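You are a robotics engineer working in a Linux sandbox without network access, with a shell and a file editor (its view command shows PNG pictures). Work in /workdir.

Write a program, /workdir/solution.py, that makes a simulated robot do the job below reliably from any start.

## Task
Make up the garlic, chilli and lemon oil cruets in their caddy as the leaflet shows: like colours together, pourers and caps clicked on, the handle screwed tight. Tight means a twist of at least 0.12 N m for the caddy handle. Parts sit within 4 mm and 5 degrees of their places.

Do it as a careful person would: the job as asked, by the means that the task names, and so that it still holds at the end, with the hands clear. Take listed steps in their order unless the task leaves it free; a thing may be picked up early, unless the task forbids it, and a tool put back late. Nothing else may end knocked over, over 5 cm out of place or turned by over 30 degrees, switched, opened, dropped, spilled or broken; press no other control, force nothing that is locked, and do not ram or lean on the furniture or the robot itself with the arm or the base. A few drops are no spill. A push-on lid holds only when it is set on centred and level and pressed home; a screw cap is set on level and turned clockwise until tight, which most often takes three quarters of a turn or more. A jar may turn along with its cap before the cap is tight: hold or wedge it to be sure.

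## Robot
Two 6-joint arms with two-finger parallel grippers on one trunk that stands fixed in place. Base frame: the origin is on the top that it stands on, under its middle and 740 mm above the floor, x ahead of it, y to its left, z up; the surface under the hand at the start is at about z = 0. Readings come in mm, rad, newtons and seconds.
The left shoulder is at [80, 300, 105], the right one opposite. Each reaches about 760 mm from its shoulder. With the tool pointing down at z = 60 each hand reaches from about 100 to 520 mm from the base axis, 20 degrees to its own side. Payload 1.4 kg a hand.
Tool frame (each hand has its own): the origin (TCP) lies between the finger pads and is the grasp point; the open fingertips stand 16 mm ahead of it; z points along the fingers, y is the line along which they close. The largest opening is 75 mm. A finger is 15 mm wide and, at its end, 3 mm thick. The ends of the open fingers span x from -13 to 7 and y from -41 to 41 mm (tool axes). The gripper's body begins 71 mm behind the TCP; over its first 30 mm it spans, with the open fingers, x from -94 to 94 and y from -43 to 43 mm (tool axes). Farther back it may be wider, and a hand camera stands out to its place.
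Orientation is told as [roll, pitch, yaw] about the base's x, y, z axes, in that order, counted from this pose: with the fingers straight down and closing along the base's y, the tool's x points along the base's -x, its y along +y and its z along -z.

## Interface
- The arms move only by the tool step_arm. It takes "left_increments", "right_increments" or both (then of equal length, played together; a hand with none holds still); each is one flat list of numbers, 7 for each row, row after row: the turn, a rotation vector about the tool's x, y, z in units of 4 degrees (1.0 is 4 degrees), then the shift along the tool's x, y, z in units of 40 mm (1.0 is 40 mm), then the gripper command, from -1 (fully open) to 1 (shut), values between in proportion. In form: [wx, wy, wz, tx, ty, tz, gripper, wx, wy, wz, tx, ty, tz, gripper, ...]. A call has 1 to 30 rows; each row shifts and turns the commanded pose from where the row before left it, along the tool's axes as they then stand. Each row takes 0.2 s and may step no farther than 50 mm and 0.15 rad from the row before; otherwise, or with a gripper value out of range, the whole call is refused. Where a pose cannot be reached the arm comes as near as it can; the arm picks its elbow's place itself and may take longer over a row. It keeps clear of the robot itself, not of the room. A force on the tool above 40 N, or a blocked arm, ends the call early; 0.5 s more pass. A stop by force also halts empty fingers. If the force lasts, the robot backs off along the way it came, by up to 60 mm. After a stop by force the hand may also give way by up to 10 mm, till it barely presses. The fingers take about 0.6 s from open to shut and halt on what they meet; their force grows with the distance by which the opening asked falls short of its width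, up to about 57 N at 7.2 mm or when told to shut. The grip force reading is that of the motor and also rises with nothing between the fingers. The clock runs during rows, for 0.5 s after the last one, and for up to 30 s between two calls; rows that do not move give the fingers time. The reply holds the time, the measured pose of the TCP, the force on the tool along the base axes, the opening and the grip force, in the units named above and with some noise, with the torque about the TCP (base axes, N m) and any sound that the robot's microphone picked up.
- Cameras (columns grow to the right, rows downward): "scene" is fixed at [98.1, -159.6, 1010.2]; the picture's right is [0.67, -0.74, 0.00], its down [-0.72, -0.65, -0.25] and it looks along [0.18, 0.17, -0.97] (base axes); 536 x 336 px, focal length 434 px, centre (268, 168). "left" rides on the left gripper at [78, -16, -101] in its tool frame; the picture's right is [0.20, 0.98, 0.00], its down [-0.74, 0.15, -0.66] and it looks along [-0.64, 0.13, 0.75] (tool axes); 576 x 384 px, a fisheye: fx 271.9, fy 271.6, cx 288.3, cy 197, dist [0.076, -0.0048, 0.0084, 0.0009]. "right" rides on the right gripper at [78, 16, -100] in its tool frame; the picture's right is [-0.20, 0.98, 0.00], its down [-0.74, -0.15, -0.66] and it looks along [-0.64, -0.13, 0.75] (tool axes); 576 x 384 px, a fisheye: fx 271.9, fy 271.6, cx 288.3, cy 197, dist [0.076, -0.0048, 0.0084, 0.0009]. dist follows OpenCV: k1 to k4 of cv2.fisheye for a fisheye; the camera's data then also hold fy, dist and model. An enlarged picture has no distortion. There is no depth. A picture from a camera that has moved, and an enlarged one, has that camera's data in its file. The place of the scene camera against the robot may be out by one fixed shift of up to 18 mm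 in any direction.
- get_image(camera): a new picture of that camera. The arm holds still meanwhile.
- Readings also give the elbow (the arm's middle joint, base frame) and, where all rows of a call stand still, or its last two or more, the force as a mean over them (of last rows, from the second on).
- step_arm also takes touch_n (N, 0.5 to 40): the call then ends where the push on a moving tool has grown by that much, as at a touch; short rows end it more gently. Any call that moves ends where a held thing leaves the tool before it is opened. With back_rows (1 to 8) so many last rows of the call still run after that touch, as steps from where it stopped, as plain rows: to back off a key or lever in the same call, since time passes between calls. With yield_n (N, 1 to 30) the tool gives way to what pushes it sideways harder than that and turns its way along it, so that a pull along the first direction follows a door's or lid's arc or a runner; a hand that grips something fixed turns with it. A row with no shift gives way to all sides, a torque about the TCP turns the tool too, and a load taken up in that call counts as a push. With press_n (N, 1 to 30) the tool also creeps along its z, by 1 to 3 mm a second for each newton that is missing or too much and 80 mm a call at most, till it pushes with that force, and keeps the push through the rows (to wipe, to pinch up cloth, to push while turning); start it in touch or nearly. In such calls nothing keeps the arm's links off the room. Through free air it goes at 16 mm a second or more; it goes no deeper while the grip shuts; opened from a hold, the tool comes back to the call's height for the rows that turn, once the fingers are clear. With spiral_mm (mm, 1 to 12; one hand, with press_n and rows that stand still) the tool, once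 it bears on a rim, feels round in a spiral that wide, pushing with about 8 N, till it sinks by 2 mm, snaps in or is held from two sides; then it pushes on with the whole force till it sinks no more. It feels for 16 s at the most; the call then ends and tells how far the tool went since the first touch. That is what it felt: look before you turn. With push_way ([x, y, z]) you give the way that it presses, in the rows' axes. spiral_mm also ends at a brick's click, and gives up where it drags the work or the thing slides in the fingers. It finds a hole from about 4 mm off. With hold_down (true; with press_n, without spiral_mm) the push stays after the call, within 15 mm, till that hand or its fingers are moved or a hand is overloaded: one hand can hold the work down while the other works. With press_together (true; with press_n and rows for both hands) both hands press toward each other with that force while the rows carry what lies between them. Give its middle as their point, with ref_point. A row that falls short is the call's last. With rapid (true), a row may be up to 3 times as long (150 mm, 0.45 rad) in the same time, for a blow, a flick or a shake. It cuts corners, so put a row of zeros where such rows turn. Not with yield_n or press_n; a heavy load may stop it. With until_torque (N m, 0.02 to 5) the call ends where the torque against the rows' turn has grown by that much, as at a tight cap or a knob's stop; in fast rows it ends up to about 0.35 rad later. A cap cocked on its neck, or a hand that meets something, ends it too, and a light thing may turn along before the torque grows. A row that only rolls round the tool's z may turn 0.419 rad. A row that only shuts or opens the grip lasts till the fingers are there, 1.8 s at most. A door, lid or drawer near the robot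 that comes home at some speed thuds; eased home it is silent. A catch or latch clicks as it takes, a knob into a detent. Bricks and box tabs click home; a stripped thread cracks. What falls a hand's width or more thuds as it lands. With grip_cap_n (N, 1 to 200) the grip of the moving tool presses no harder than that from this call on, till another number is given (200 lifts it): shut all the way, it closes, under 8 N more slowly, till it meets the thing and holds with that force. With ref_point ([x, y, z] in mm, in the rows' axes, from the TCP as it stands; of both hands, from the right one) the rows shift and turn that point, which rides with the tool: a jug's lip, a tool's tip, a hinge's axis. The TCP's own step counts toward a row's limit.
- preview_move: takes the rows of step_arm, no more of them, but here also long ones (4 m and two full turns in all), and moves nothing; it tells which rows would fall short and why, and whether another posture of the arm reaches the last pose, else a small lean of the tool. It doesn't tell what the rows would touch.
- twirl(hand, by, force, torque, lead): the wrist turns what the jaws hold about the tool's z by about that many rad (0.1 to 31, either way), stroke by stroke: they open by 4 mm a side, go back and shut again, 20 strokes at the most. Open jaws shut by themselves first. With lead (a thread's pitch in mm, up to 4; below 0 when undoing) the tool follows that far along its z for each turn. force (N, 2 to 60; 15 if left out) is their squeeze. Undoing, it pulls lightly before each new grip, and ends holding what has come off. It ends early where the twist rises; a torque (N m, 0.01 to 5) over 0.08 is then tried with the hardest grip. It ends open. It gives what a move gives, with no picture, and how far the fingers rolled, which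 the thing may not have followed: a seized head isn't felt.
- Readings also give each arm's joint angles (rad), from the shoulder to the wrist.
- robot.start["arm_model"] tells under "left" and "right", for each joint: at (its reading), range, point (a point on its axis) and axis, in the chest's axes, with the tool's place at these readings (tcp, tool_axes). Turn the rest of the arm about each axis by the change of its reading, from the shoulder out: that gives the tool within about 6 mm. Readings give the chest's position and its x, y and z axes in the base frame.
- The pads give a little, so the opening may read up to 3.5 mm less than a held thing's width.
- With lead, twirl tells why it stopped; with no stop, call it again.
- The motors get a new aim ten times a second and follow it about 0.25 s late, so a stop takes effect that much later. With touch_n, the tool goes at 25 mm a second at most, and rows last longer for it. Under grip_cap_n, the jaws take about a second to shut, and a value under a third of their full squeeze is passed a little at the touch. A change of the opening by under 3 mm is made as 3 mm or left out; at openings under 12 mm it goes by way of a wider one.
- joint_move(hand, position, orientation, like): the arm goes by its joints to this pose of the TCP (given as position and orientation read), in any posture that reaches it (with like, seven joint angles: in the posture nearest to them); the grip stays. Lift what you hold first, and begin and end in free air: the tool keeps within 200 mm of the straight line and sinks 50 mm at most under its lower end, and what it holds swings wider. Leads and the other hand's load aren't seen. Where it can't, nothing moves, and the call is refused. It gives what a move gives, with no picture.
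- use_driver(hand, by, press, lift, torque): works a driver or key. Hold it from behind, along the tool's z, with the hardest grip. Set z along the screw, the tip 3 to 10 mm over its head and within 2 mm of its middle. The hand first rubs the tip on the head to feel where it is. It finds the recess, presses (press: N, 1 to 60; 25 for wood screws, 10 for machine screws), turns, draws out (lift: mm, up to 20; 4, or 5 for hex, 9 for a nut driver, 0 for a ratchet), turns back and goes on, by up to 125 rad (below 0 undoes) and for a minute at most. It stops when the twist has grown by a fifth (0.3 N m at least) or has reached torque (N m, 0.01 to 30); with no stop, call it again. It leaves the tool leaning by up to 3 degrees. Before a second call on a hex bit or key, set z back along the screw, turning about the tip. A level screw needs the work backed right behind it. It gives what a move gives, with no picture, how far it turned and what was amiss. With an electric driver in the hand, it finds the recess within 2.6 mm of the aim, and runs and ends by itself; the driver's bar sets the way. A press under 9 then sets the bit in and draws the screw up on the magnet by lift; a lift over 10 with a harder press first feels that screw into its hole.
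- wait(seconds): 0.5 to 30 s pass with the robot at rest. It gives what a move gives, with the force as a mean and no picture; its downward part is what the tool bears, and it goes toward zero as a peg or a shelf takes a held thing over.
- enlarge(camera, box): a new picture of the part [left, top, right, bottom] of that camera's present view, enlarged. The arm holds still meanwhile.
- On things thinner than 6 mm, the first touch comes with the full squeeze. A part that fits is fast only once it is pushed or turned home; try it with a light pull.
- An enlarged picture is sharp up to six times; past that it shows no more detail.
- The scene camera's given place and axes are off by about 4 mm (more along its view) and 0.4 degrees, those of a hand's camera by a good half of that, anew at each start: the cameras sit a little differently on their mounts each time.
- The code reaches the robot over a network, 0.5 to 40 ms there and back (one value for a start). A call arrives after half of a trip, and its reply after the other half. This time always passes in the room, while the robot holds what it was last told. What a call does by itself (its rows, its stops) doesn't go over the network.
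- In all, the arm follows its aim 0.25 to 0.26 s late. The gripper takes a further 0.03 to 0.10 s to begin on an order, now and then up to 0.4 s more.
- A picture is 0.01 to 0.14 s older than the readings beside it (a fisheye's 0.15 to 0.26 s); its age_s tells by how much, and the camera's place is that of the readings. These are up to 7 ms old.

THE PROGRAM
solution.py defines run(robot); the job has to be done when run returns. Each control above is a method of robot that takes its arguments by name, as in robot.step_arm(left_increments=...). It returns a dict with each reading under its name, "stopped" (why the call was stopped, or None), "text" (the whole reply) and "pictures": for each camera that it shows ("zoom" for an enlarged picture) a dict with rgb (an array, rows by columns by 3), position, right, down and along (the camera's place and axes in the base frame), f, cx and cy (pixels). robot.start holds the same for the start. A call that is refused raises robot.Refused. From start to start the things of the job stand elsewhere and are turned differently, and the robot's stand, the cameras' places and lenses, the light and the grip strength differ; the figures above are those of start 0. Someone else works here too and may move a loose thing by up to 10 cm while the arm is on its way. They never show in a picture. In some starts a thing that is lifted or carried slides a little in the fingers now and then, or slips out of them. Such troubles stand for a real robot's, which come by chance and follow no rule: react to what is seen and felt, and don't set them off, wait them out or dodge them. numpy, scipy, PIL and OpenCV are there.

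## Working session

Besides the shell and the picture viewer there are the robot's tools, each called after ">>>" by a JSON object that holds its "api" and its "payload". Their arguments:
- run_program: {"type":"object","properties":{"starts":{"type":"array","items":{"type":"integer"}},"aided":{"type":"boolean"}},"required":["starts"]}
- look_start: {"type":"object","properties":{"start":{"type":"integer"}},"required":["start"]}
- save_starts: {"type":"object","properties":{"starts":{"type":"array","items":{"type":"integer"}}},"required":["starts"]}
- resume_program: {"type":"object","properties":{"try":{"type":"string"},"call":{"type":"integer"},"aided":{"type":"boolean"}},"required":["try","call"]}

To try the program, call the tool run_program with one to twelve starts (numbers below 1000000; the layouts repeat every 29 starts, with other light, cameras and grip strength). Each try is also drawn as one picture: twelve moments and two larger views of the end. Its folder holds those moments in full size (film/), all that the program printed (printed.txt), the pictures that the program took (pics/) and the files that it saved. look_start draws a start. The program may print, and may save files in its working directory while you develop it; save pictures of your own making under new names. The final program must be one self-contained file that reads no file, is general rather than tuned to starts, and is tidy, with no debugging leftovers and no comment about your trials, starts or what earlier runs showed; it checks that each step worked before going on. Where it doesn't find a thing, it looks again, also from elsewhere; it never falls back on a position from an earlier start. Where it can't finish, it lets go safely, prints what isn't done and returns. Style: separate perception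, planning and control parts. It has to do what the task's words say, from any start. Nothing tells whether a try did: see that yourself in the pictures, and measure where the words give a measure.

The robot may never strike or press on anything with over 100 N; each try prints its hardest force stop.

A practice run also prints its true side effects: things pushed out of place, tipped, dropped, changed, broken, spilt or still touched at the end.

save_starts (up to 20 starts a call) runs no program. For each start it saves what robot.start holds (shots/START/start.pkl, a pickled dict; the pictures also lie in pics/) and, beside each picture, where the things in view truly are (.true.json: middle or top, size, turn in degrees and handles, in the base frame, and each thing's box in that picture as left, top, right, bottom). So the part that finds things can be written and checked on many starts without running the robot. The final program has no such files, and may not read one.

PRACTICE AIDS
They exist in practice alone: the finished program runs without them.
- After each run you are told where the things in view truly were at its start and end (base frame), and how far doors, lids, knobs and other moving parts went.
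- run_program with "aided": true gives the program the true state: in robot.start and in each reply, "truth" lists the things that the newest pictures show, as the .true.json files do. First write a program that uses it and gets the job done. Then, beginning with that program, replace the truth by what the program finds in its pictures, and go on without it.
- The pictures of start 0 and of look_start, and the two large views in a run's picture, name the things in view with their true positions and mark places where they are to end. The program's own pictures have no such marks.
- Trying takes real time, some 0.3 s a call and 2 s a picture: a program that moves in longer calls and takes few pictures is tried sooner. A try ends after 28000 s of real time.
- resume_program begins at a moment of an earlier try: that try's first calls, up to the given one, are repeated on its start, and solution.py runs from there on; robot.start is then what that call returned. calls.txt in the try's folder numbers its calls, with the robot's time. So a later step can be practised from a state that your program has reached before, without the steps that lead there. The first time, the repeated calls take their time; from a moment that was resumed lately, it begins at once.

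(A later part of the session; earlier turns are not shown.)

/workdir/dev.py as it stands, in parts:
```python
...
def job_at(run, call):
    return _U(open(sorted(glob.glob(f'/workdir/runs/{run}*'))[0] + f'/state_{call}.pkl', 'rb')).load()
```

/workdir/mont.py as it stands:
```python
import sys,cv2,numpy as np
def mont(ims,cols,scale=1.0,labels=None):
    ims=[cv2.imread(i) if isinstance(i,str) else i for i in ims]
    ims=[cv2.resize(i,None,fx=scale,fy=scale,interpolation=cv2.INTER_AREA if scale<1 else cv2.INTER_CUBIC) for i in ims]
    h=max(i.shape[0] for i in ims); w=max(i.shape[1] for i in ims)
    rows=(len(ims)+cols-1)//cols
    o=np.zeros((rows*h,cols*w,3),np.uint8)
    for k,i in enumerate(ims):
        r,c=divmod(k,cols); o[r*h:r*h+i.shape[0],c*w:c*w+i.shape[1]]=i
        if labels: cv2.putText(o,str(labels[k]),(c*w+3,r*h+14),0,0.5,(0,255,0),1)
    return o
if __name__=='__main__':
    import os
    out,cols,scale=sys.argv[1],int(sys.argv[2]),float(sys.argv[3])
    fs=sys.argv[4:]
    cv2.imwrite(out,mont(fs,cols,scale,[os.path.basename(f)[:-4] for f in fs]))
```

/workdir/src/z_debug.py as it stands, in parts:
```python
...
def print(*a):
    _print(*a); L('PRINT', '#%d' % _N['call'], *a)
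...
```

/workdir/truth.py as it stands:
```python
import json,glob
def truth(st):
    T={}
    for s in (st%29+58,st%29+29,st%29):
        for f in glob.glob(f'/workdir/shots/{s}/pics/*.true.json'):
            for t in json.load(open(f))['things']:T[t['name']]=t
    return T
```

```bash
cd /workdir && sed -n 1,400p src/g_job.py
```

```text
# ======================================================================
# The job
# ======================================================================

class Unfinished(Exception):
    """The job cannot go on."""


def around(where, radius, heights):
    """Points that frame an upright stretch of a thing with this pose."""
    ring = [radius * level(k * math.pi / 4) for k in range(8)]
    return apply(where, [point + UP * z for point in ring for z in heights])


def around_part(part):
    return around(part.pose, width_of(part.kind) / 2 + 6, (0, height_of(part.kind)))


class Job:
    ORDER = ("cruet", "infuser", "pourer", "cap", "handle")
    NEIGHBOURS = {"caddy": (), "cruet": ("cruet", "handle"), "handle": ("cruet",),
                  "infuser": ("infuser", "pourer"), "pourer": ("infuser", "pourer"),
                  "cap": ("cap", "pourer")}
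    TRIES = 24

    def __init__(self, robot):
        self.robot, self.belief = robot, Belief(robot.start)
        self.planner = Planner(self.belief)
        self.arms = {side: Arm(robot, self.belief, side) for side in SIDES}
        self.parked = set()
        self.sightings = {part: 0 for part in self.belief.parts.values()}
        self.finger_looks = {side: 0 for side in SIDES}
        self.rests = None
        self.misfits = 0
        self.screwed = 0.0

    def parts_of(self, *kinds):
        return [part for kind in kinds for part in self.belief.parts.values() if part.kind == kind]

    # ---- getting about

    def room(self, side, without=()):
        room = Room(self.belief, side, without)
        tops = [part.top for part in self.parts_of("caddy", *self.ORDER) if not part.located]
        if tops:
            room.cover_unknown(max(tops) + 4)
        return room

    def travel(self, arm, joints, opening=None):
        """Takes the arm to a posture along a free path."""
        route = self.room(arm.side).path(joints, max(opening or 0, arm.tool.opening))
        if route is None:
            raise Setback(f"the {arm.side} arm has no free path")
        self.parked.discard(arm.side)
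        arm.follow(route, opening)

    def travel_to(self, arm, tool, opening=None):
        joints, _ = self.room(arm.side).joints(tool)
        if joints is None:
            raise Setback("a pose is out of reach")
        self.travel(arm, joints, opening)

    def park(self, arm):
        if arm.side not in self.parked:
            self.travel(arm, parking_joints(arm.tool.kinematics))
            self.parked.add(arm.side)

    def use(self, side):
        """The arm of this side, once the other one is out of the way."""
        self.park(self.arms[other_side(side)])
        return self.arms[side]

    def rise(self, arm):
        """Lifts a hand straight up from where it starts, tilting it as far as the wrist needs."""
        room, start, route = self.room(arm.side), arm.tool.pose, []
        outward = level(heading_of(start[:3, 3] - room.kinematics.base))
        for height in (170, 215, 275):
            higher = shifted(start, UP * (height - start[2, 3]))
            for tilt in np.arange(0, 61, 3) * DEG:
                joints, margin = room.joints(
                    turned(higher, np.cross(outward, UP) * tilt, higher[:3, 3]))
                if margin > 4 * DEG:
                    route.append(joints)
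                    break
        arm.follow(route)

    # ---- looking

    def take_in(self, view, parts=None):
        """Follows the parts (or all, the vivid ones first) in a view; gives the verdict on each."""
        if parts is None:
            parts = self.parts_of("caddy", "pourer", "infuser", "cruet", "cap", "handle", "tray")
            parts.sort(key=lambda part: part.colour <= WHITE and part.kind != "caddy")
        verdicts = {}
        for part in parts:
            verdicts[part] = view.follow(part) if part.located else HIDDEN
            self.sightings[part] += verdicts[part] == SEEN
        return verdicts

    def likely_place(self, part):
        if part.known:
            return part.middle * [1, 1, 0]
        near = [other.middle for other in self.parts_of(*self.NEIGHBOURS[part.kind]) if other.found]
        return np.mean(near, axis=0) * [1, 1, 0] if near else None

    def chances(self, part, points):
        """How likely a part that is not found is to be at each point."""
        place = self.likely_place(part)
        if place is None:
            return np.exp(-0.5 * (((points - [300, 50, 20]) / [90, 300, 1]) ** 2).sum(axis=1))
        return np.exp(-0.5 * (np.linalg.norm(points - place, axis=1) / 90) ** 2) + 0.01

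    def search(self, parts):
        """Looks from more and more places till each part has been seen twice."""
        x, y = np.meshgrid(*(np.arange(a, b, 40) for a, b in WORK_AREA.T))
        points = np.column_stack([x.ravel(), y.ravel(), np.full(x.size, 20.0)])
        unseen = {part: np.ones(len(points)) for part in parts}
        for looks in range(20):
            wanted = [part for part in parts if not part.found or self.sightings[part] < 2]
            if not wanted:
                return
            goals, weights = [points], [np.zeros(len(points))]
            for part in wanted:
                if part.found:
                    goals.append(apply(part.pose, [0 * UP, UP * height_of(part.kind)]))
                    weights.append([0.5, 0.5])
                else:
                    chances = self.chances(part, points) * unseen[part]
                    weights[0] += chances / chances.sum()
            view = self.look_out(np.vstack(goals), np.concatenate(weights))
            self.take_stock(view, wanted, 200 + 15 * looks)
            worth = self.planner.sight_worth(view.tool, view.tool.pose, points, 400)
            for part in parts:
                unseen[part] *= 1 - 0.85 * worth
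        lost = [part.name for part in parts if not part.found]
        if lost:
            raise Unfinished("not found: " + ", ".join(lost))

    def look_out(self, points, weights=None, sides=SIDES, like=None):
        """A view, by an empty hand, from where most of the weighted points are in sight."""
        weights = np.ones(len(points)) if weights is None else weights
        rooms = [self.room(side) for side in sides
                 if self.belief.held_by(self.belief.tools[side]) is None]
        for room, joints in itertools.islice(self.planner.view(rooms, points, weights, like), 12):
            try:
                arm = self.use(room.tool.side)
                self.travel(arm, joints, MAX_OPENING)
            except Setback:
                continue
            view = arm.look()
            if self.finger_looks[arm.side] < 3:
                self.finger_looks[arm.side] += view.follow_fingers()
            return view
        raise Unfinished("there is no place to look from")

    def get_bearings(self, arm, tool, part):
        """Looks about from postures like that of a tool pose, till the arm is sure enough in it."""
        joints = arm.tool.kinematics.solve(tool)
        marks = np.array([other.middle for other in self.belief.found_parts()
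                          if other.colour > WHITE or other.kind == "caddy"])
        weights = 1 / (100 + np.linalg.norm(marks - part.middle, axis=1)) ** 2
        for _ in range(4):
            if self.belief.doubt_of_reach(arm.tool, joints, part) > 3:
                self.take_in(self.look_out(marks, weights, [arm.side], joints))

    def take_stock(self, view, wanted, radius):
        """Follows all that has been found, and looks for those of the wanted that have not."""
        for part, verdict in self.take_in(view).items():
            if part in wanted and part.found and (
                    verdict == MISSING
                    or verdict == SEEN and view.colour_shown(part) not in (PLAIN, part.colour)):
                part.found = False
            part.known |= part.found and self.sightings[part] >= 2
        for part in sorted(wanted, key=lambda part: part.colour == WHITE):
            if not part.found and self.find(view, part, radius):
                self.sightings[part] = 1

    def find(self, view, part, radius):
        place = self.likely_place(part)
        if place is None:
            return (part.colour > WHITE or part.kind == "caddy") and view.find(part, np.zeros(3), 900)
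        return view.find(part, place, radius)

    def lose(self, part, why):
        """Notes that a part is no longer where it was believed to be."""
        if part.parent is not None:
            self.belief.attach(part, None)
        part.found, part.seated, part.disturbed = False, False, True
        self.sightings[part] = 0
        raise Setback(f"the {part.name} {why}")

    def survey(self):
        for arm in self.arms.values():
            picture = Picture(self.robot.start["pictures"][arm.side], arm.wood)
            self.finger_looks[arm.side] += View(self.belief, arm.tool, picture).follow_fingers()
        for arm in self.arms.values():
            self.rise(arm)
        self.search(self.parts_of("caddy", "pourer", "infuser", "cruet", "cap", "handle"))
        self.belief.place_trays()

    # ---- picking up

    def reach_for(self, part):
        """Brings the open fingers of the best hand round a part, looking on the way."""
        if part.parent is None and not (part.upright and part.kind in ("infuser", "handle")):
            self.belief.rest_on_floor(part)
        plan = self.planner.next_pick(part)
        if plan is None:
            for tool in self.belief.tools.values():
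                tool.barred.clear()
            self.lose(part, "cannot be taken where it seems to be")
        arm, self.rests, part.grip = self.use(plan.side), plan.rests, plan.width
        if plan.rests is None:
            self.get_bearings(arm, plan.end, self.belief.caddy)
        self.get_bearings(arm, part.pose @ plan.grasp, part)
        self.travel_to(arm, shifted(part.pose @ plan.grasp, UP * plan.rise), plan.opening)
        self.take_in(arm.look())
        above = arm.tool.pose
        try:
            for rise in (20, 0):
                self.look_at_pick(arm, part, plan)
                goal = shifted(part.pose @ plan.grasp, UP * rise)
                arm.settle(shifted(goal, UP * (arm.tool.pose[2, 3] - goal[2, 3])), within=2.0)
                arm.slide(goal, **({} if rise else {"touch_n": 12}))
                arm.settle(goal, within=2.0 if rise else 0.6)
            self.look_at_pick(arm, part, plan)
            arm.settle(part.pose @ plan.grasp, within=0.6)
        except Setback as setback:
            if isinstance(setback, Blocked):
                arm.tool.barred.append(arm.tool.joints)
            self.belief.doubt_arm(arm.tool)
            arm.lift(above[2, 3] - arm.tool.pose[2, 3])
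            raise
        return arm

    def look_at_pick(self, arm, part, plan):
        focus = around_part(part)
        if part.kind == "handle":
            focus = around(part.pose, 20, (120, height_of(part.kind)))
        view = arm.look(focus)
        verdict = self.take_in(view, [part, self.belief.tray])[part]
        if part.parent is None and (part.disturbed or not part.upright) and view.reconsider(part):
            raise Setback(f"the {part.name} lies otherwise than it seemed")
        if verdict != SEEN:
            self.lose(part, "is not where it was")
        if not self.planner.still_fits(part, plan):
            raise Setback(f"the {part.name} needs another grasp")

    def close_on(self, arm, part):
        opening = arm.set_opening(part.grip - 9)
        if not -4.5 < opening - part.grip < 1.5:
            arm.set_opening(max(opening, part.grip) + 12)
            arm.lift(40)
            raise Setback(f"the fingers did not close on the {part.name}")

    def pick(self, part):
        arm = self.reach_for(part)
        self.close_on(arm, part)
        self.belief.grasp(part, arm.tool)
        self.misfits, part.fast = 0, False
        arm.lift(30)
        self.check_hold(part)

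    def check_hold(self, part):
        if part.held and part.parent.opening < part.grip - 6:
            self.lose(part, "slipped out of the fingers")

    # ---- putting down

    def carry(self, part):
        """Takes a held part to its seat, or to the rest that its pick was planned for."""
        arm, handling = self.use(part.parent.side), HANDLING[part.kind]
        if self.rests is None and self.is_over_seat(part):
            arm.slide(self.goal_over_seat(part, handling.clear + HOVER))
        else:
            placing = self.placing(arm, part)
            self.travel_to(arm, placing.way[-1])
            self.check_hold(part)
            self.take_in(arm.look())
            if self.rests is not None:
                return self.set_down(arm, part, placing.way[0] @ part.local)
        return self.mount_handle(arm, part) if part.kind == "handle" else self.insert(arm, part)

    def placing(self, arm, part):
        """The way to where the part is to go, or failing that to any free spot."""
        room, grasp = self.room(arm.side), inverse(part.local)
        placing = self.planner.placing(room, part, grasp, part.grip, self.rests)
        if placing is None:
            self.rests = self.planner.any_rests(part)
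            placing = self.planner.placing(room, part, grasp, part.grip, self.rests)
        if placing is None:
            raise Unfinished(f"there is no way to put the {part.name} down")
        return placing

    def set_down(self, arm, part, rest):
        arm.slide(shifted(rest @ inverse(part.local), UP * 6))
        arm.slide(rest @ inverse(part.local), step=8)
        arm.press(part.middle, 3)
        arm.set_opening(part.grip + 14)
        self.belief.let_go(part)
        arm.lift(45)
        if self.take_in(arm.look(around_part(part)), [part])[part] != SEEN:
            self.lose(part, "did not stay where it was put")

    # ---- putting in place

    def goal_over_seat(self, part, rise):
        """The tool's pose that holds the part upright, so high above its seat."""
        seat = self.belief.seat_pose(part) @ pose(UP * rise)
        return spun_like(part.pose, seat) @ inverse(part.local)

    def off_seat(self, part):
        """Where the part's foot is, from its seat."""
        return apply(inverse(self.belief.seat_pose(part)), part.pose[:3, 3])

    def is_over_seat(self, part):
        return part.upright and norm(self.off_seat(part)[:2]) < 15

    def sits_right(self, part):
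        """Whether a part is in its place; one that has to be made fast must be that."""
        off, lean = norm(self.off_seat(part)), lean_of(part.pose)
        if part.kind in ("cruet", "infuser"):
            return off < 4 and lean < 5 * DEG
        return part.fast and off < 12 and part.upright

    def supports_of(self, part):
        """What the part will rest on, from the caddy up."""
        support = self.belief.seat_of(part)[0]
        return [support] if support.kind == "caddy" else [*self.supports_of(support), support]

    def look_at_fit(self, part, eye):
        """Sees, with the camera of the arm eye, where the held part and its seat are."""
        handling, supports = HANDLING[part.kind], self.supports_of(part)
        radius = width_of(part.kind) / 2 + 6
        focus = np.vstack([around(self.belief.seat_pose(part), max(radius, 28), handling.sight),
                           around(part.pose, radius, (0, min(100, height_of(part.kind))))])
        verdicts = self.take_in(eye.look(focus), [*supports, part])
        of_supports = [verdicts[support] for support in supports]
        if MISSING in of_supports and SEEN not in of_supports:
            self.lose(self.belief.caddy, "is not where it was")

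    def watch(self, part, target, taken):
        """Turns the free hand's camera on a held part, from a new side; None if it cannot."""
        arm = self.arms[other_side(part.parent.side)]
        room, sight = self.room(arm.side), self.room(arm.side, [part, self.belief.caddy])
        for joints in itertools.islice(self.planner.close_view(room, sight, target, taken), 6):
            try:
                self.travel(arm, joints, MAX_OPENING)
            except Setback:
                continue
            taken.append(unit(arm.tool.camera.pose[:3, 3] - target))
            self.take_in(arm.look())
            return arm
        return None

    def approach(self, arm, part):
        """Comes down to just above where the fit gets close, looking on the way.

        The free hand looks too where the holding hand sees too little, or after a misfit.
        """
        handling, taken = HANDLING[part.kind], []
        mouth = apply(self.belief.seat_pose(part), UP * handling.entry)
        for height, doubt in ((handling.clear + 7, 1.0), (handling.entry + 4, 0.65)):
            arm.settle(self.goal_over_seat(part, height), part.pose[:3, 3], 1.0)
            self.check_hold(part)
            self.belief.loosen(part, (0.15, 0.02, 0.15), (0.05, 0.3, 0.05), arm.tool.pose)
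            for eye in (arm, self.arms[other_side(arm.side)])[:1 + bool(taken)]:
                self.look_at_fit(part, eye)
            while len(taken) < 3 and (self.belief.doubt_of_fit(part) > doubt
                                      or len(taken) < self.misfits):
                eye = self.watch(part, mouth, taken)
                if eye is None:
                    break
                self.look_at_fit(part, eye)
        self.use(arm.side)
        arm.settle(self.goal_over_seat(part, handling.entry + 2), part.pose[:3, 3], 0.5)

    def lower(self, arm, part, to):
        """Lowers a part in small steps, keeping it centred, till it is there or rests."""
        entry, aim = HANDLING[part.kind].entry, self.off_seat(part)[2]
        while aim > to:
            aim = max(to, aim - (3.5 if aim > entry - 9 else 14))
            arm.slide(self.goal_over_seat(part, aim), step=8)
            before = self.off_seat(part)[2]
            if before > aim + 2.5:
                arm.press(part.middle, 6)
                aim = self.off_seat(part)[2]
                if aim > before - 1.5:
                    break
        if self.off_seat(part)[2] > 0.65 * entry:
            self.misfit(arm, part, "did not go in")

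    def misfit(self, arm, part, why):
        """Notes that the part and its seat were not where they were believed to be."""
        self.misfits += 1
        self.belief.doubt_arm(arm.tool)
        self.belief.loosen(part, (1, 0.1, 1), (0.2, 2, 0.2), arm.tool.pose)
        raise Setback(f"the {part.name} {why}")
```

```bash
cd /workdir && sed -n 400,572p src/g_job.py; cat src/z_debug.py; cat t30.py
```

```text
        raise Setback(f"the {part.name} {why}")

    def insert(self, arm, part):
        push, clicks = HANDLING[part.kind].push, arm.clicks
        self.approach(arm, part)
        self.lower(arm, part, 0.5 if push else -2)
        if push and arm.clicks == clicks:
            arm.press(part.middle, push)
        if push and arm.clicks == clicks:
            self.misfit(arm, part, "did not click")
        part.fast = push > 0
        self.belief.let_drift(arm.tool, 0.5)
        self.belief.loosen(self.belief.caddy, (0.3, 0.3, 0), (0, 0, 0.3))
        self.release(arm, part)
        self.confirm(arm, part)

    def release(self, arm, part, height=0.0):
        """Lets go of a part that is so high above its seat, and takes the hand away."""
        support, local = self.belief.seat_of(part)
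        arm.set_opening(part.grip + 12)
        local = spun_like(inverse(support.pose) @ part.pose, shifted(local, UP * height))
        self.belief.put(part, support, local)
        loose = 0.8 if part.kind in ("cruet", "infuser") else 0.2
        self.belief.loosen(part, (loose, loose, 2 * loose), (loose, loose, 0))
        arm.lift(25)

    def confirm(self, arm, part):
        """Checks by eye that a part sits in its place, from other sides too if need be."""
        handling, parts = HANDLING[part.kind], [*self.supports_of(part), part]
        focus = around(part.pose, 35, (min(handling.sight), height_of(part.kind)))
        verdict = self.take_in(arm.look(focus), parts)[part]
        for _ in range(3):
            if verdict != SEEN:
                verdict = self.take_in(self.look_out(focus), parts)[part]
        if verdict != SEEN:
            self.lose(part, "is not seen in its place")
        if not self.sits_right(part):
            raise Setback(f"the {part.name} does not sit right")
        part.seated = True

    # ---- the handle

    def mount_handle(self, arm, part):
        """Brings the handle in between the cruets and starts it on the stud's thread."""
        if not self.is_over_seat(part):
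            self.watch(part, apply(part.pose, UP * 10), [])
            self.use(arm.side)
            arm.slide(self.goal_over_seat(part, HANDLING[part.kind].clear + HOVER), step=15)
        stud = apply(self.belief.caddy.pose, UP * STUD_TOP)
        back, forth = self.planner.stroke(self.room(arm.side), self.goal_over_seat(part, 10), stud)
        arm.swing(stud, back)
        self.approach(arm, part)
        self.lower(arm, part, 1)
        arm.swing(part.middle, -back - forth, push=4)
        height = arm.tool.pose[2, 3]
        arm.lift(7)
        if arm.tool.pose[2, 3] > height + 3:
            self.misfit(arm, part, "has not caught its thread")
        arm.lift(-7)
        self.screwed, part.fast = back + forth, True
        self.release(arm, part, THREAD_LENGTH)

    def tighten(self, part):
        """Screws the handle down, stroke by stroke, till it holds back hard."""
        arm, knob = self.reach_for(part), apply(part.pose, head_of(part.kind))
        back, forth = self.planner.stroke(self.room(arm.side, [part]), arm.tool.pose, knob)
        start, begun = turned(arm.tool.pose, UP * back, knob), self.screwed
        turns_in_thread, free = THREAD_LENGTH / THREAD_PITCH, [0.0]

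        def behind():
            return wrap(heading_of(start[:3, 1]) - heading_of(arm.tool.pose[:3, 1]))

        while self.screwed < 2 * math.pi * (turns_in_thread + 1):
            arm.swing(knob, behind())
            sunk = THREAD_PITCH * (self.screwed - begun) / (2 * math.pi)
            arm.settle(shifted(start, -UP * sunk), within=0.8)
            self.close_on(arm, part)
            stopped = arm.swing(knob, -back - forth, until_torque=TIGHT_TWIST)
            self.screwed += behind()
            twist, tight = arm.twist(), np.median(free) + TIGHT_TWIST
            if (stopped or twist > tight - TIGHT_TWIST / 2) and self.nip_up(arm, knob, tight):
                self.belief.loosen(self.belief.caddy, (2, 2, 0), (0, 0, 3))
                self.release(arm, part)
                if self.screwed < 2 * math.pi * (turns_in_thread - 1):
                    raise Unfinished("the handle jams before it is down")
                return
            free.append(twist)
            arm.set_opening(part.grip + 12)
        raise Unfinished("the handle does not get tight")

    @staticmethod
    def nip_up(arm, knob, tight):
        """Turns on by a few degrees; tells whether the twist has risen beyond tight."""
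        for _ in range(4):
            arm.swing(knob, -2 * DEG)
            if arm.twist(4) > tight:
                return True
        return False

    # ---- the whole job

    def advance(self, part):
        """Takes the next step with a part, whatever state it is in."""
        self.check_hold(part)
        self.search([each for each in (*self.supports_of(part), part) if not each.found])
        if part.held:
            self.carry(part)
        elif not self.sits_right(part):
            self.pick(part)
        else:
            self.belief.attach(part, self.belief.seat_of(part)[0])
            if part.kind == "handle":
                self.tighten(part)
            part.seated = True

    def make_up(self, part):
        for _ in range(self.TRIES):
            if part.seated:
                return
            try:
                self.advance(part)
            except Setback as setback:
                print("Trying again:", setback)
        if not part.seated:
            raise Unfinished(f"the {part.name} will not go to its place")

    def inspect(self):
        """Looks the caddy over from several sides; tells whether nothing has left its place."""
        unseen, misses = self.parts_of("cruet", "pourer", "cap", "handle"), Counter()
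        for _ in range(4):
            if unseen:
                verdicts = self.take_in(self.look_out(np.array([part.middle for part in unseen])))
                unseen = [part for part in unseen if verdicts[part] != SEEN]
                misses.update(part for part in unseen if verdicts[part] == MISSING)
        gone = [part for part in unseen if misses[part] >= 3]
        for part in gone:
            with suppress(Setback):
                self.lose(part, "has left its place")
        return not gone

    def run(self):
        self.survey()
        for _ in range(3):
            for part in self.parts_of(*self.ORDER):
                self.make_up(part)
            if self.inspect():
                return
        raise Unfinished("parts do not stay in their places")

    def clear_hands(self):
        """Puts down whatever is still held, and takes both arms out of the way."""
        for arm in self.arms.values():
            part = self.belief.held_by(arm.tool)
            for _ in range(4):
                if part is not None and part.held:
                    with suppress(Setback, Unfinished):
                        self.rests = self.planner.any_rests(part)
                        self.carry(part)
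            if part is not None and part.held:
                self.belief.attach(part, None)
            with suppress(Setback):
                arm.set_opening(max(arm.asked, arm.tool.opening + 12))
                self.park(arm)


def run(robot):
    job = Job(robot)
    try:
        job.run()
    except (Unfinished, Setback) as why:
        left = [part.name for part in job.parts_of(*job.ORDER) if not part.seated]
        print(f"Stopped, since {why}. Not done:", ", ".join(left))
    job.clear_hands()


# ---------------- debug (not in the final program)
import json, os, pickle, sys, time, traceback
cv2.setNumThreads(1)
np.set_printoptions(precision=2, suppress=True, linewidth=200)
CFG = json.load(open('/workdir/cfg.json'))
_LOG = open('log.txt', 'w'); _N = {'call': 0, 'pic': 0, 'view': None, 'rgb': None, 't': 0, 'truth': {}}
TN={'white cruet':'garlic oil cruet','red cruet':'chilli oil cruet','yellow cruet':'lemon oil cruet','white infuser':'garlic infuser','red infuser':'chilli infuser','yellow infuser':'lemon infuser','caddy':'cruet caddy','handle':'caddy handle','tray':'pourer tray',**{c+' pourer':c+' pourer' for c in('white','red','yellow')},**{c+' cap':c+' spout cap' for c in('white','red','yellow')}}
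def L(*a):
    _LOG.write(' '.join(str(x) for x in a) + '\n'); _LOG.flush()
_print = print
def print(*a):
    _print(*a); L('PRINT', '#%d' % _N['call'], *a)
os.makedirs('ov', exist_ok=True); _REC = open('rec.pkl', 'wb'); _SNAP = open('snap.pkl', 'wb')
class Proxy:
    def __init__(s, r):
        _N['truth'].update({t['name']: t for t in r.start.get('truth') or [] if isinstance(t, dict)}); s._r = r; s.start = r.start; s.Refused = r.Refused; pickle.dump(('start', None, r.start), _REC)
    def __getattr__(s, name):
        def call(**k):
            if name in ('get_image', 'enlarge'): _flush_view()
            rep = getattr(s._r, name)(**k); _N['call'] += 1
            pickle.dump((name, k, rep), _REC); _REC.flush()
            for t in rep.get('truth') or []:
                if isinstance(t, dict): _N['truth'][t['name']] = t
            if name in ('get_image', 'enlarge'):
                _N['pic'] += 1; _N['rgb'] = next(iter(rep['pictures'].values()))['rgb']
                L(f"#{_N['call']} PIC {_N['pic']}", k)
            elif 't' in rep:
                side = _N['side'] = k.get('hand') or ('left' if 'left_increments' in k else 'right' if 'right_increments' in k else _N.get('side', 'left'))
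                o = {a: b for a, b in k.items() if 'increments' not in a and a != 'push_way'}
                extra = [l for l in rep['text'].split('\n') if 'reach' in l or not l.startswith(('t:', 'left', 'right', 'chest', 'truth'))]
                L(f"#{_N['call']} {name[:4]} {side[0]} n={len(k.get(side + '_increments', [])) // 7} t={rep['t']} p={rep[side + '_position']} F={rep.get(side + '_mean force', rep[side + '_ft_force'])} M={rep[side + '_torque']} w={rep[side + '_width']}", o or '', rep['stopped'] or '', ' | '.join(extra)[:300])
            else: L(f"#{_N['call']} {name}", rep['text'][:500])
            return rep
        return call
def _flush_view():
    v = _N['view']
    if v is None or 'marks' not in v.__dict__: return
    pickle.dump((_N['pic'], v.snap()), _SNAP); _SNAP.flush()
    k = 1.5; rgb = _N['rgb']
    im = cv2.resize(np.clip(rgb[..., ::-1] * min(2.5, 120 / np.mean(rgb[..., 1])), 0, 255).astype(np.uint8), None, fx=k, fy=k, interpolation=cv2.INTER_CUBIC)
    for uv, col in v.marks:
        for u in (uv + .5) * k: cv2.circle(im, tuple(int(x) for x in np.round(u * 4 - 2)), 3, col, -1, shift=2)
    cv2.imwrite(f"ov/{_N['pic']:03d}.jpg", im[::-1, ::-1], [1, 88]); _N['view'] = None
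def _wrap(cls, name, before=None, after=None):
    f = getattr(cls, name)
    def g(*a, **k):
        if before: before(*a, **k)
        r = f(*a, **k)
        if after: after(r, *a, **k)
        return r
    setattr(cls, name, g)
_FITS = []
def _look(r, arm, *a, **k):
    _N['view'] = r; r.marks = []; r.state = None
    def keep():
        r.state = dict(side=arm.side, camera=r.tool.camera.pose, tool=r.tool.pose, reading=r.tool.reading, opening=r.tool.opening, wood=arm.wood, parts={p.name: p.pose for p in r.belief.found_parts()})
    keep(); r.keep = keep; r.snap = lambda: r.state
def _mark(v, part, col):
    sp = inverse(v.tool.camera.pose) @ part.pose; o, _ = v.outline(part, sp)
    if 'marks' in v.__dict__: v.keep(); v.marks.append((v.picture.project(apply(sp, o.points)), col))
def _fits():
    s = ' '.join('-' if f is None else 'm%.2f t%.1f s%.0f v%.2f b%.1f;' % (f.fit.matched, f.fit.tinted, f.fit.surprise, f.share, f.breadth) for f in _FITS[-3:]); any_ = any(f is not None for f in _FITS); _FITS.clear(); return s, any_
def _before_follow(v, part):
    _FITS.clear(); _N['was'] = inverse(v.tool.pose) @ part.pose
def _follow(r, v, part):
    s, any_ = _fits()
    if any_:
        _mark(v, part, (0, 255, 0) if r == SEEN else (255, 0, 255)); now = inverse(v.tool.pose) @ part.pose
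        d = v.tool.pose[:3, :3] @ (apply(now, UP * height_of(part.kind) / 2) - apply(_N['was'], UP * height_of(part.kind) / 2))
        t = _N['truth'].get(TN.get(part.name))
        L('    ', part.name, r, s, 'd', d, 'at', part.middle.round(1), 'lean %.1f' % (lean_of(part.pose) / DEG), 'true %s %s' % (np.round(t['centre'], 1), t['tilt']) if t else '')
def _find(r, v, part, *a):
    s, any_ = _fits()
    if r: _mark(v, part, (255, 255, 0))
    if any_: L('    FIND', part.name, r, s, (part.middle.round(1), 'lean %.0f' % (lean_of(part.pose) / DEG)) if r else '')
_wrap(Arm, 'look', after=_look)
_wrap(View, 'fit', after=lambda r, *a, **k: _FITS.append(r))
_wrap(View, 'follow', _before_follow, _follow)
_wrap(View, 'find', lambda *a: _FITS.clear(), _find)
def _true_rel(part, sup):
    a, b = (_N['truth'].get(TN.get(p.name)) for p in (part, sup))
    return np.array(a['centre']) - b['centre'] if a and b else ''
def _rel(job, part):
    sup, loc = job.belief.seat_of(part); rel, H = job.belief.relation(part, sup)
    L('    REL', part.name, 'off', job.belief.seat_pose(part)[:3, :3] @ (rel[:3, 3] - loc[:3, 3]), 'lean %.1f' % (lean_of(rel) / DEG), 'sig', np.sqrt(np.diag(job.belief.spread(H)))[:3], 'true', _true_rel(part, sup))
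_wrap(Job, 'look_at_fit', after=lambda r, job, part, e: _rel(job, part))
_wrap(Belief, 'doubt_of_reach', after=lambda r, b, t, j, p: _N.get('dr') != round(r, 2) and (_N.update(dr=round(r, 2)), L('    REACH', t.side, p.name, '%.1f' % r)))
_wrap(Job, 'confirm', after=lambda r, job, arm, part: _rel(job, part))
_wrap(View, 'reconsider', after=lambda r, v, part: L('    WAY', r, _fits()[0], 'head %.0f' % (heading_of(part.pose[:3, 2]) / DEG)))
_wrap(Planner, 'next_pick', after=lambda r, pl, part: L('PLAN', part.name, r and (r.side, 'cost %.1f tilt %.0f open %.0f' % (r.cost, np.arctan2(-r.grasp[2, 0], -r.grasp[2, 2]) / DEG, r.opening), 'gap', r.gap, 'w', r.width, r.rests and (len(r.rests), 'lean %.0f' % (lean_of(r.rests[0].pose) / DEG)))))
_wrap(Planner, 'stroke', after=lambda r, *a: L('STROKE', np.degrees(r))); Planner.stroke = staticmethod(Planner.stroke)
for _n in ('pick', 'close_on', 'carry', 'insert', 'set_down', 'release', 'make_up', 'mount_handle', 'tighten'):
    _wrap(Job, _n, lambda job, *a, _n=_n, **k: L('==', _n, [getattr(x, 'name', '') for x in a], 'cpu %.0f' % time.process_time()))
class _P(pickle.Pickler):
    def persistent_id(s, o):
        if isinstance(o, Proxy): return 'robot'
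        if isinstance(o, type) and globals().get(o.__name__) is o: return o.__name__
class _U(pickle.Unpickler):
    def persistent_load(s, n): return _N['robot'] if n == 'robot' else globals()[n]
def _save(job, *a, **k):
    for t in job.belief.tools.values(): t.lens.image = None
    with open(f"state_{_N['call']}.pkl", 'wb') as f: _P(f).dump(job)
_wrap(Job, 'advance', _save)
if CFG.get('resume'):
    def _init(job, robot):
        _N['robot'] = robot; _N['call'] = CFG['call']
        old = _U(open(f"/workdir/runs/{CFG['resume']}/state_{CFG['call']}.pkl", 'rb')).load()
        job.misfits = 0; job.__dict__.update(old.__dict__)
    Job.__init__ = _init; Job.survey = lambda job: None
if os.path.exists('/workdir/exp.py'): exec(open('/workdir/exp.py').read())
_run = run
def run(robot):
    try:
        _run(Proxy(robot))
    except Exception:
        print(traceback.format_exc()[-900:])
    _flush_view()
    print('calls', _N['call'], 'pics', _N['pic'], 'cpu %.0f' % time.process_time())
# offline: replay the survey on the recorded pictures with the present code.  t30.py run npics [v]
exec(open('dev.py').read())
def replay(run,N,verbose):
    st=int(run.split('start')[1]);T=truth(st%29 if st>68 else st);n=0
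    for i,(nm,k,r) in enumerate(stream(f'runs/{run}/rec.pkl')):
        if i==0:
            J=Job(type('R',(),{'start':r}));B=J.belief;parts=J.parts_of("caddy", "pourer", "infuser", "cruet", "cap", "handle")
            for arm in J.arms.values():
                J.finger_looks[arm.side]+=View(B,arm.tool,Picture(r['pictures'][arm.side],arm.wood)).follow_fingers()
        elif 'left_position' in r: J.arms['left'].take(r)
        elif nm=='get_image':
            n+=1;arm=J.arms[k['camera']];v=View(B,arm.tool,Picture(next(iter(r['pictures'].values())),arm.wood))
            if J.finger_looks[arm.side]<3: J.finger_looks[arm.side]+=v.follow_fingers()
            ver={};f=v.follow
            def g(p,*a): ver[p.name]=x=f(p,*a);return x
            v.follow=g
            J.take_stock(v,[p for p in parts if not J.is_sure(p)] if hasattr(J,'is_sure') else [p for p in parts if not p.found or J.sightings[p]<2],200+15*(n-1))
            errs={p:p.middle-T[TN[p.name]]['centre'] for p in parts if p.found};m=np.median(list(errs.values()),axis=0) if errs else 0
            if verbose or n==N:
                print(run[-3:],n,arm.side[0],'off',np.round(m),' '.join('%s%s%s%.0f%s'%(p.name[0],p.kind[:3],{SEEN:':',HIDDEN:'_',MISSING:'!'}.get(ver.get(p.name),'+'),norm(e-m),'' if p.upright else 'L') for p,e in errs.items()))
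                if verbose>1: print('   ',np.degrees(arm.tool.errors[:18]).round(1),np.degrees(np.sqrt(np.diag(B.covariance)[arm.tool.span][:6])).round(1),twist_of(inverse(inverse(read_pose(J.robot.start,arm.side))@arm.tool.lens.given_pose)@arm.tool.camera.local)*[1,1,1,57,57,57])
            if n>=N: break
        elif nm=='enlarge': break
if __name__=='__main__':
    for run in sys.argv[1].split(','): replay(run,int(sys.argv[2]),int(sys.argv[3]) if len(sys.argv)>3 else 0)
```

```bash
cd /workdir && cat dev.py | head -60; time python3 t30.py 028_start139 7 2
```

```text
import glob,pickle,time,sys
exec(compile(''.join(open(f).read() for f in sorted(glob.glob('/workdir/src/[a-y]_*.py'))),'/workdir/_all.py','exec'))
open('/workdir/_all.py','w').write(''.join(open(f).read() for f in sorted(glob.glob('/workdir/src/[a-y]_*.py'))))
from truth import truth
from mont import mont
np.set_printoptions(precision=2,suppress=True,linewidth=200)
TN={'white cruet':'garlic oil cruet','red cruet':'chilli oil cruet','yellow cruet':'lemon oil cruet','white infuser':'garlic infuser','red infuser':'chilli infuser','yellow infuser':'lemon infuser','caddy':'cruet caddy','handle':'caddy handle','tray':'pourer tray',**{c+' pourer':c+' pourer' for c in('white','red','yellow')},**{c+' cap':c+' spout cap' for c in('white','red','yellow')}}
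def overlay(view,rgb,parts=None,k=1.5,gain=1.4):
    im=cv2.resize(np.clip(rgb[...,::-1]*gain,0,255).astype(np.uint8),None,fx=k,fy=k,interpolation=cv2.INTER_CUBIC)
    for p in parts or view.belief.found_parts():
        sp=inverse(view.tool.camera.pose)@p.pose;o,_=view.outline(p,sp)
        for u in (view.picture.project(apply(sp,o.points))+.5)*k: cv2.circle(im,tuple(np.round(u*4-2).astype(int)),3,(0,255,0),-1,shift=2)
    return im[::-1,::-1].copy()
def stream(f):
    with open(f,'rb') as h:
        while True:
            try: yield pickle.load(h)
            except Exception: return
def load(run):
    """pics[n] = raw picture dict, snaps[n] = belief after picture n"""
    run=sorted(glob.glob(f'/workdir/runs/{run}*'))[0]
    pics={};n=0
    for name,k,rep in stream(run+'/rec.pkl'):
        if name in('get_image','enlarge'): n+=1;pics[n]=next(iter(rep['pictures'].values()))
    return pics,dict(stream(run+'/snap.pkl'))
class _U(pickle.Unpickler):
    def persistent_load(s, n): return None if n == 'robot' else globals()[n]
    def find_class(s, m, n):
        return globals()[n] if n in globals() and isinstance(globals()[n], type) and not m.startswith(('numpy','builtins','collections')) else super().find_class(m, n)
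def job_at(run, call):
    return _U(open(sorted(glob.glob(f'/workdir/runs/{run}*'))[0] + f'/state_{call}.pkl', 'rb')).load()
139 1 l off [12. 19. -0.] wpou+1 rpou+6 ypou+1 winf+1 rinf+3 yinf+2 wcap+201L rcap+1 ycap+2L
    [ 0.1 -0.7 -0.4 -0.5 -0.2 -0.4  0.   0.   0.  -0.   0.  -0.   0.  -0.  -0.4 -0.1 -0.   0. ] [1.6 1.7 1.9 1.3 1.2 1.5] [ 1.99  1.85  1.97 -0.01  0.05 -0.07]
139 2 l off [15. 19. -0.] wpou:2 rpou:7 ypou:3 winf:1 rinf:5 yinf:2 wcap:195L rcap:3 ycap:3L
    [-1.7 -0.5 -0.7  0.9 -2.3 -2.8 -0.2  0.2 -0.   0.1 -0.  -0.1  0.   0.2 -0.7  0.  -0.   0. ] [0.9 1.5 1.8 0.9 0.6 0.9] [ 2.08  1.88  1.94  0.01  0.01 -0.06]
139 3 l off [15. 17. -0.] wpou_3 rpou_7 ypou_4 winf_0 rinf:5 yinf_3 rcru+14 ycru+21 wcap_196L rcap_4 ycap_3L hhan+20
    [-2.4 -1.3 -0.6  0.  -2.2 -3.1  0.6  0.4 -0.1 -0.1  0.   0.5  0.   0.2 -0.5 -0.3 -0.1 -0. ] [0.8 0.9 1.8 0.8 0.6 0.7] [ 1.86  2.02  2.    0.1   0.11 -0.04]
139 4 l off [10. 25. -0.] wpou_2 rpou!5 ypou!3 winf!0 rinf!4 yinf!2 rcru:29 ycru_28 wcap:196L rcap!2 ycap_5L hhan:24
    [-2.4 -3.2 -0.4  0.4 -2.3 -2.2  0.7  0.6 -0.3 -0.1 -0.6  0.9  0.   0.3 -0.3 -0.5  0.3  0.1] [0.8 0.8 1.8 0.7 0.4 0.6] [ 1.8   2.15  2.1   0.2   0.13 -0.03]
139 5 l off [11. 24. -0.] wpou_2 rpou_6 ypou_3 winf_0 rinf!4 yinf_2 rcru!30 ycru:37 wcap_196L rcap_2 ycap_5L hhan_25
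    [-2.  -3.4 -1.1 -0.4 -1.9 -2.   0.6  0.6 -0.  -0.1 -0.6  0.9  0.   0.3 -0.  -0.3  0.3  0.1] [0.8 0.8 1.7 0.6 0.4 0.6] [ 1.74  2.23  2.13  0.26  0.16 -0.03]
139 6 l off [12. 21. -0.] ccad+21 wpou:4 rpou_8 ypou_4 winf:13 rinf_3 yinf_2 rcru_28 ycru_32 wcap_196L rcap:1 ycap_3L hhan:23
    [-1.1 -4.1 -0.6 -2.  -1.3 -1.6  0.1  0.8 -0.2  0.3 -0.3  0.1  0.   0.3  0.1  0.3 -0.3  0. ] [0.7 0.7 1.7 0.5 0.3 0.5] [ 1.56  2.58  2.28  0.5   0.24 -0.  ]
139 7 r off [12. 11. -0.] ccad:12 wpou_11 rpou_15 ypou_12 winf_20 rinf:7 yinf_9 wcru+13 rcru:10 ycru_22 wcap_192L rcap_9 ycap_5L hhan_14
    [-1.4  1.8 -0.4  1.1  0.8  0.9 -0.2 -0.   0.  -0.   0.  -0.   0.   0.2 -0.4  0.1 -0.   0. ] [0.8 1.4 1.9 0.8 0.6 1. ] [-0.97 -1.06  1.67  0.12 -0.05 -0.07]
real	0m26.431s
user	0m24.234s
sys	0m0.457s
```

```bash
cd /workdir && grep -n -A22 "PIC 2 " runs/028_start139/log.txt | cut -c1-200 | head -70; python3 mont.py m.png 2 0.7 runs/028_start139/ov/001.jpg runs/028_start139/ov/002.jpg runs/028_start139/ov/003.jpg runs/028_start139/ov/004.jpg
```

```text
18:#7 PIC 2 {'camera': 'left'}
19-     red pourer seen m0.92 t0.9 s2 v0.92 b7.6; d [ 8.68  2.44 -2.79] at [ 266.  -216.5   33. ] lean 0.0 
20-     yellow pourer seen m0.87 t0.7 s1 v1.00 b1.3; d [0.13 1.67 0.68] at [277.2 -58.5  33. ] lean 0.0 
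21-     red infuser seen m0.59 t0.6 s0 v0.56 b0.7; m0.61 t0.6 s0 v0.55 b4.7; d [ 0.23 -0.65 -0.46] at [358.5 -65.8  53.5] lean 0.0 
22-     yellow infuser seen m0.65 t0.8 s1 v0.95 b0.7; m0.72 t0.8 s0 v0.93 b5.0; d [ 0.34 -0.35 -0.74] at [ 356.9 -140.8   53.5] lean 0.0 
23-     red cap seen m0.97 t1.0 s2 v1.00 b0.6; d [ 0.47  0.31 -0.87] at [ 208.2 -133.8   15. ] lean 0.0 
24-     yellow cap seen m0.68 t0.8 s1 v1.00 b1.2; m0.82 t0.9 s1 v1.00 b5.1; d [ 1.47 -4.31 -0.05] at [ 199.4 -227.8   10.2] lean 88.4 
25-     white pourer seen m0.83 t1.4 s1 v1.00 b0.4; d [-0.37  0.41  0.1 ] at [ 275.1 -134.9   33. ] lean 0.0 
26-     white infuser seen m0.63 t1.5 s1 v1.00 b0.7; m0.70 t1.5 s0 v1.00 b5.0; d [ 0.04  0.24 -0.39] at [ 352.8 -212.    53.5] lean 0.0 
27-     white cap seen m0.59 t1.1 s0 v1.00 b1.1; m0.69 t1.2 s1 v1.00 b5.1; d [-4.8   4.03 -0.15] at [ 366.9 -182.4    9.9] lean 89.9 
28-    FIND caddy False m0.58 t0.9 s0 v0.79 b0.0; m0.58 t0.9 s0 v0.79 b0.0; m0.45 t0.3 s0 v0.81 b0.0; 
29-    FIND red cruet False m0.47 t0.8 s0 v0.64 b0.0; m0.40 t0.7 s0 v0.72 b0.0; m0.38 t0.8 s0 v0.72 b0.0; 
30-    FIND yellow cruet False m0.36 t0.9 s0 v1.00 b0.0; m0.27 t0.2 s0 v1.00 b0.0; 
31-#8 step l n=21 t=29.5 p=[166.4, 438.0, 272.7] F=[1.8, -1.7, 1.7] M=[-0.04, -0.01, 0.02] w=75.0   
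32-#9 PIC 3 {'camera': 'left'}
33-     red infuser seen m0.68 t0.7 s6 v0.76 b16.0; m0.66 t0.7 s5 v0.78 b16.6; d [ -1.61 -21.31  14.11] at [361.8 -64.4  53.5] lean 0.0 
34-    FIND caddy False m0.21 t0.2 s0 v1.00 b0.0; m0.22 t0.0 s0 v0.97 b0.0; m0.25 t0.0 s0 v0.97 b0.0; 
35-    FIND red cruet True m0.27 t0.1 s0 v1.00 b0.0; m0.38 t0.4 s0 v1.00 b0.0; m0.67 t0.5 s0 v1.00 b0.0; (array([326.2, 272. ,  61.5]), 'lean 0')
36-    FIND yellow cruet True m0.27 t0.1 s0 v1.00 b0.0; m0.23 t0.4 s0 v1.00 b0.0; m0.68 t0.5 s0 v1.00 b0.0; (array([244.8, 374. ,  61.5]), 'lean 0')
37-    FIND handle True m0.36 t1.0 s0 v0.88 b0.0; m0.69 t1.0 s0 v0.77 b0.0; m0.80 t1.0 s1 v0.79 b0.0; (array([344.2, 368.7, 114. ]), 'lean 0')
38-    FIND white cruet False m0.35 t0.9 s0 v1.00 b0.0; m0.42 t0.7 s0 v0.90 b0.0; m0.30 t1.1 s0 v0.95 b0.0; 
39-#10 step l n=14 t=36.1 p=[186.7, 194.7, 189.4] F=[0.0, 0.4, 0.3] M=[0.01, 0.01, -0.03] w=75.0   
40-#11 PIC 4 {'camera': 'left'}
```

View /workdir/m.png

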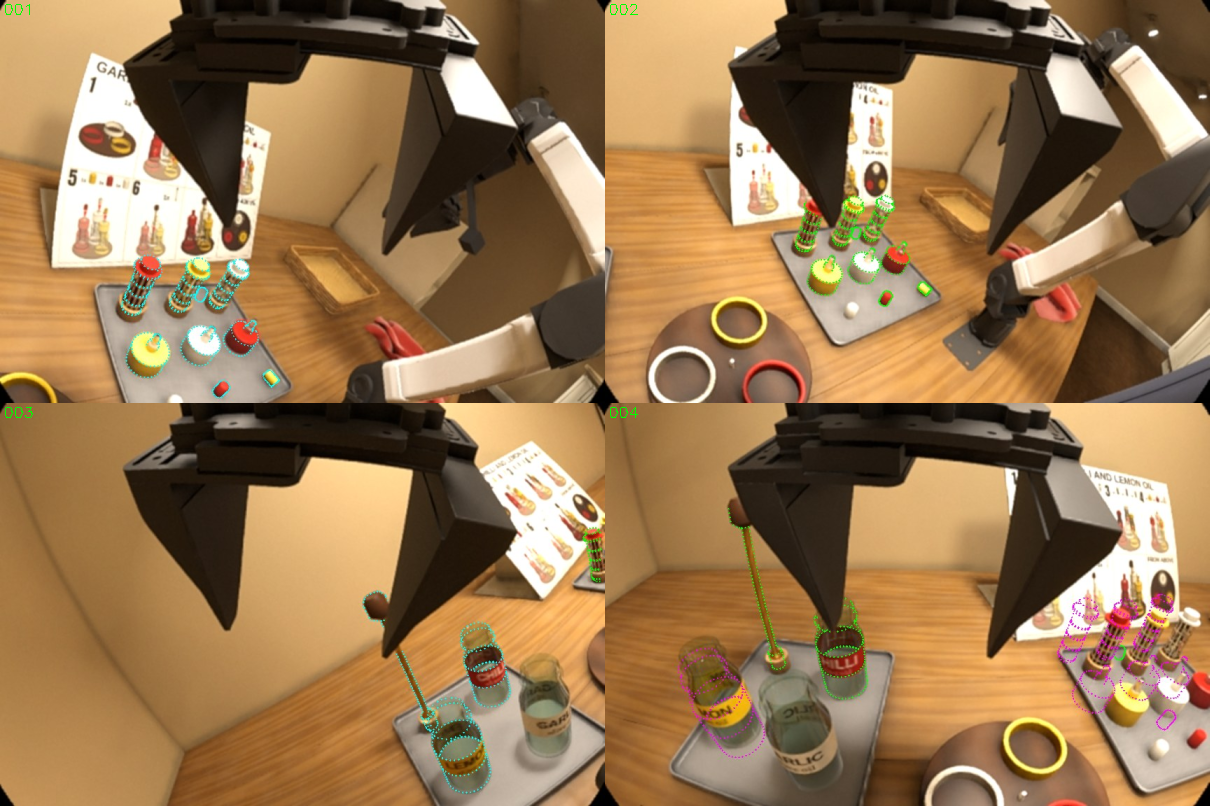

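```bash
cd /workdir && ls runs/028_start139/*.pkl | tr '\n' ' '; cat > t32.py <<'E'
exec(open('dev.py').read())
import os
for run in sys.argv[1:]:
    calls=sorted(int(f.split('state_')[1][:-4]) for f in glob.glob(f'runs/{run}/state_*.pkl'))
    J=job_at(run,calls[-1])
    for s,t in J.belief.tools.items():
        print(run,s,np.degrees(t.errors[:6]).round(1),np.degrees(t.errors[6:12]).round(1),np.degrees(t.errors[12:18]).round(1), np.degrees(np.sqrt(np.diag(J.belief.covariance)[t.span][:6])).round(1))
E
python3 t32.py 028_start139 028_start141 028_start130 028_start118
```

```text
runs/028_start139/rec.pkl runs/028_start139/snap.pkl runs/028_start139/state_109.pkl runs/028_start139/state_125.pkl runs/028_start139/state_126.pkl runs/028_start139/state_127.pkl runs/028_start139/state_128.pkl runs/028_start139/state_129.pkl runs/028_start139/state_153.pkl runs/028_start139/state_169.pkl runs/028_start139/state_170.pkl runs/028_start139/state_182.pkl runs/028_start139/state_183.pkl runs/028_start139/state_184.pkl runs/028_start139/state_185.pkl runs/028_start139/state_186.pkl runs/028_start139/state_187.pkl runs/028_start139/state_188.pkl runs/028_start139/state_189.pkl runs/028_start139/state_190.pkl runs/028_start139/state_191.pkl runs/028_start139/state_192.pkl runs/028_start139/state_193.pkl runs/028_start139/state_194.pkl runs/028_start139/state_195.pkl runs/028_start139/state_196.pkl runs/028_start139/state_197.pkl runs/028_start139/state_21.pkl runs/028_start139/state_37.pkl runs/028_start139/state_54.pkl runs/028_start139/state_58.pkl runs/028_start139/state_78.pkl runs/028_start139/state_98.pkl 028_start139 left [ 0.8 -1.7 -2.7 -4.8 -1.2 -1.4] [ 0.4 -0.2  0.8  0.6  0.1  0.3] [ 0.   0.2  0.5  0.7  0.9 -0.1] [0.2 0.6 1.4 0.2 0.1 0.2]
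028_start139 right [-0.7  1.3 -0.4  0.7  1.4  3.9] [-0.9 -0.2 -0.4  0.2 -0.5  0. ] [0.  0.  0.  0.2 0.3 0. ] [0.3 0.7 1.5 0.4 0.2 0.3]
028_start141 left [ 1.6  0.  -0.3 -2.  -1.1 -0.9] [ 0.1  0.3  0.1 -0.  -0.3  0. ] [ 0.   0.   0.   0.2 -0.  -0. ] [0.1 0.5 0.7 0.2 0.1 0.2]
028_start141 right [-0.7 -0.3 -0.8  2.3  1.8 -4.3] [-0.3 -0.2 -0.1  0.4 -0.4  0.1] [0.  0.1 0.2 0.3 0.1 0.2] [0.1 0.5 0.5 0.2 0.1 0.2]
028_start130 left [-0.8  0.1 -0.5  2.6 -0.6 -0.6] [-0.   0.2 -0.1  0.4 -0.2 -0. ] [ 0.   0.   0.2  0.5 -0.  -0. ] [0.1 0.5 0.9 0.2 0.1 0.2]
028_start130 right [ 1.2 -0.2 -0.7  1.   0.3 -3.2] [-0.3 -0.7 -0.2 -0.2 -0.3 -0. ] [ 0.   0.   0.2 -0.1  0.4  0.2] [0.2 0.5 0.5 0.2 0.2 0.2]
028_start118 left [-1.3 -0.2  0.2  2.   0.5 -1.3] [-0.1 -0.2 -0.1  0.2 -0.1 -0.1] [ 0.   0.1  0.1  0.7 -0.2  0. ] [0.2 0.5 1.  0.2 0.1 0.2]
028_start118 right [ 0.2 -0.2 -1.6 -0.3 -1.9 -1.4] [ 0.2 -0.2  0.2 -0.9 -0.2  0.2] [ 0.   0.1  0.1 -0.  -0.3  0.1] [0.5 0.8 1.  0.4 0.5 0.5]
```

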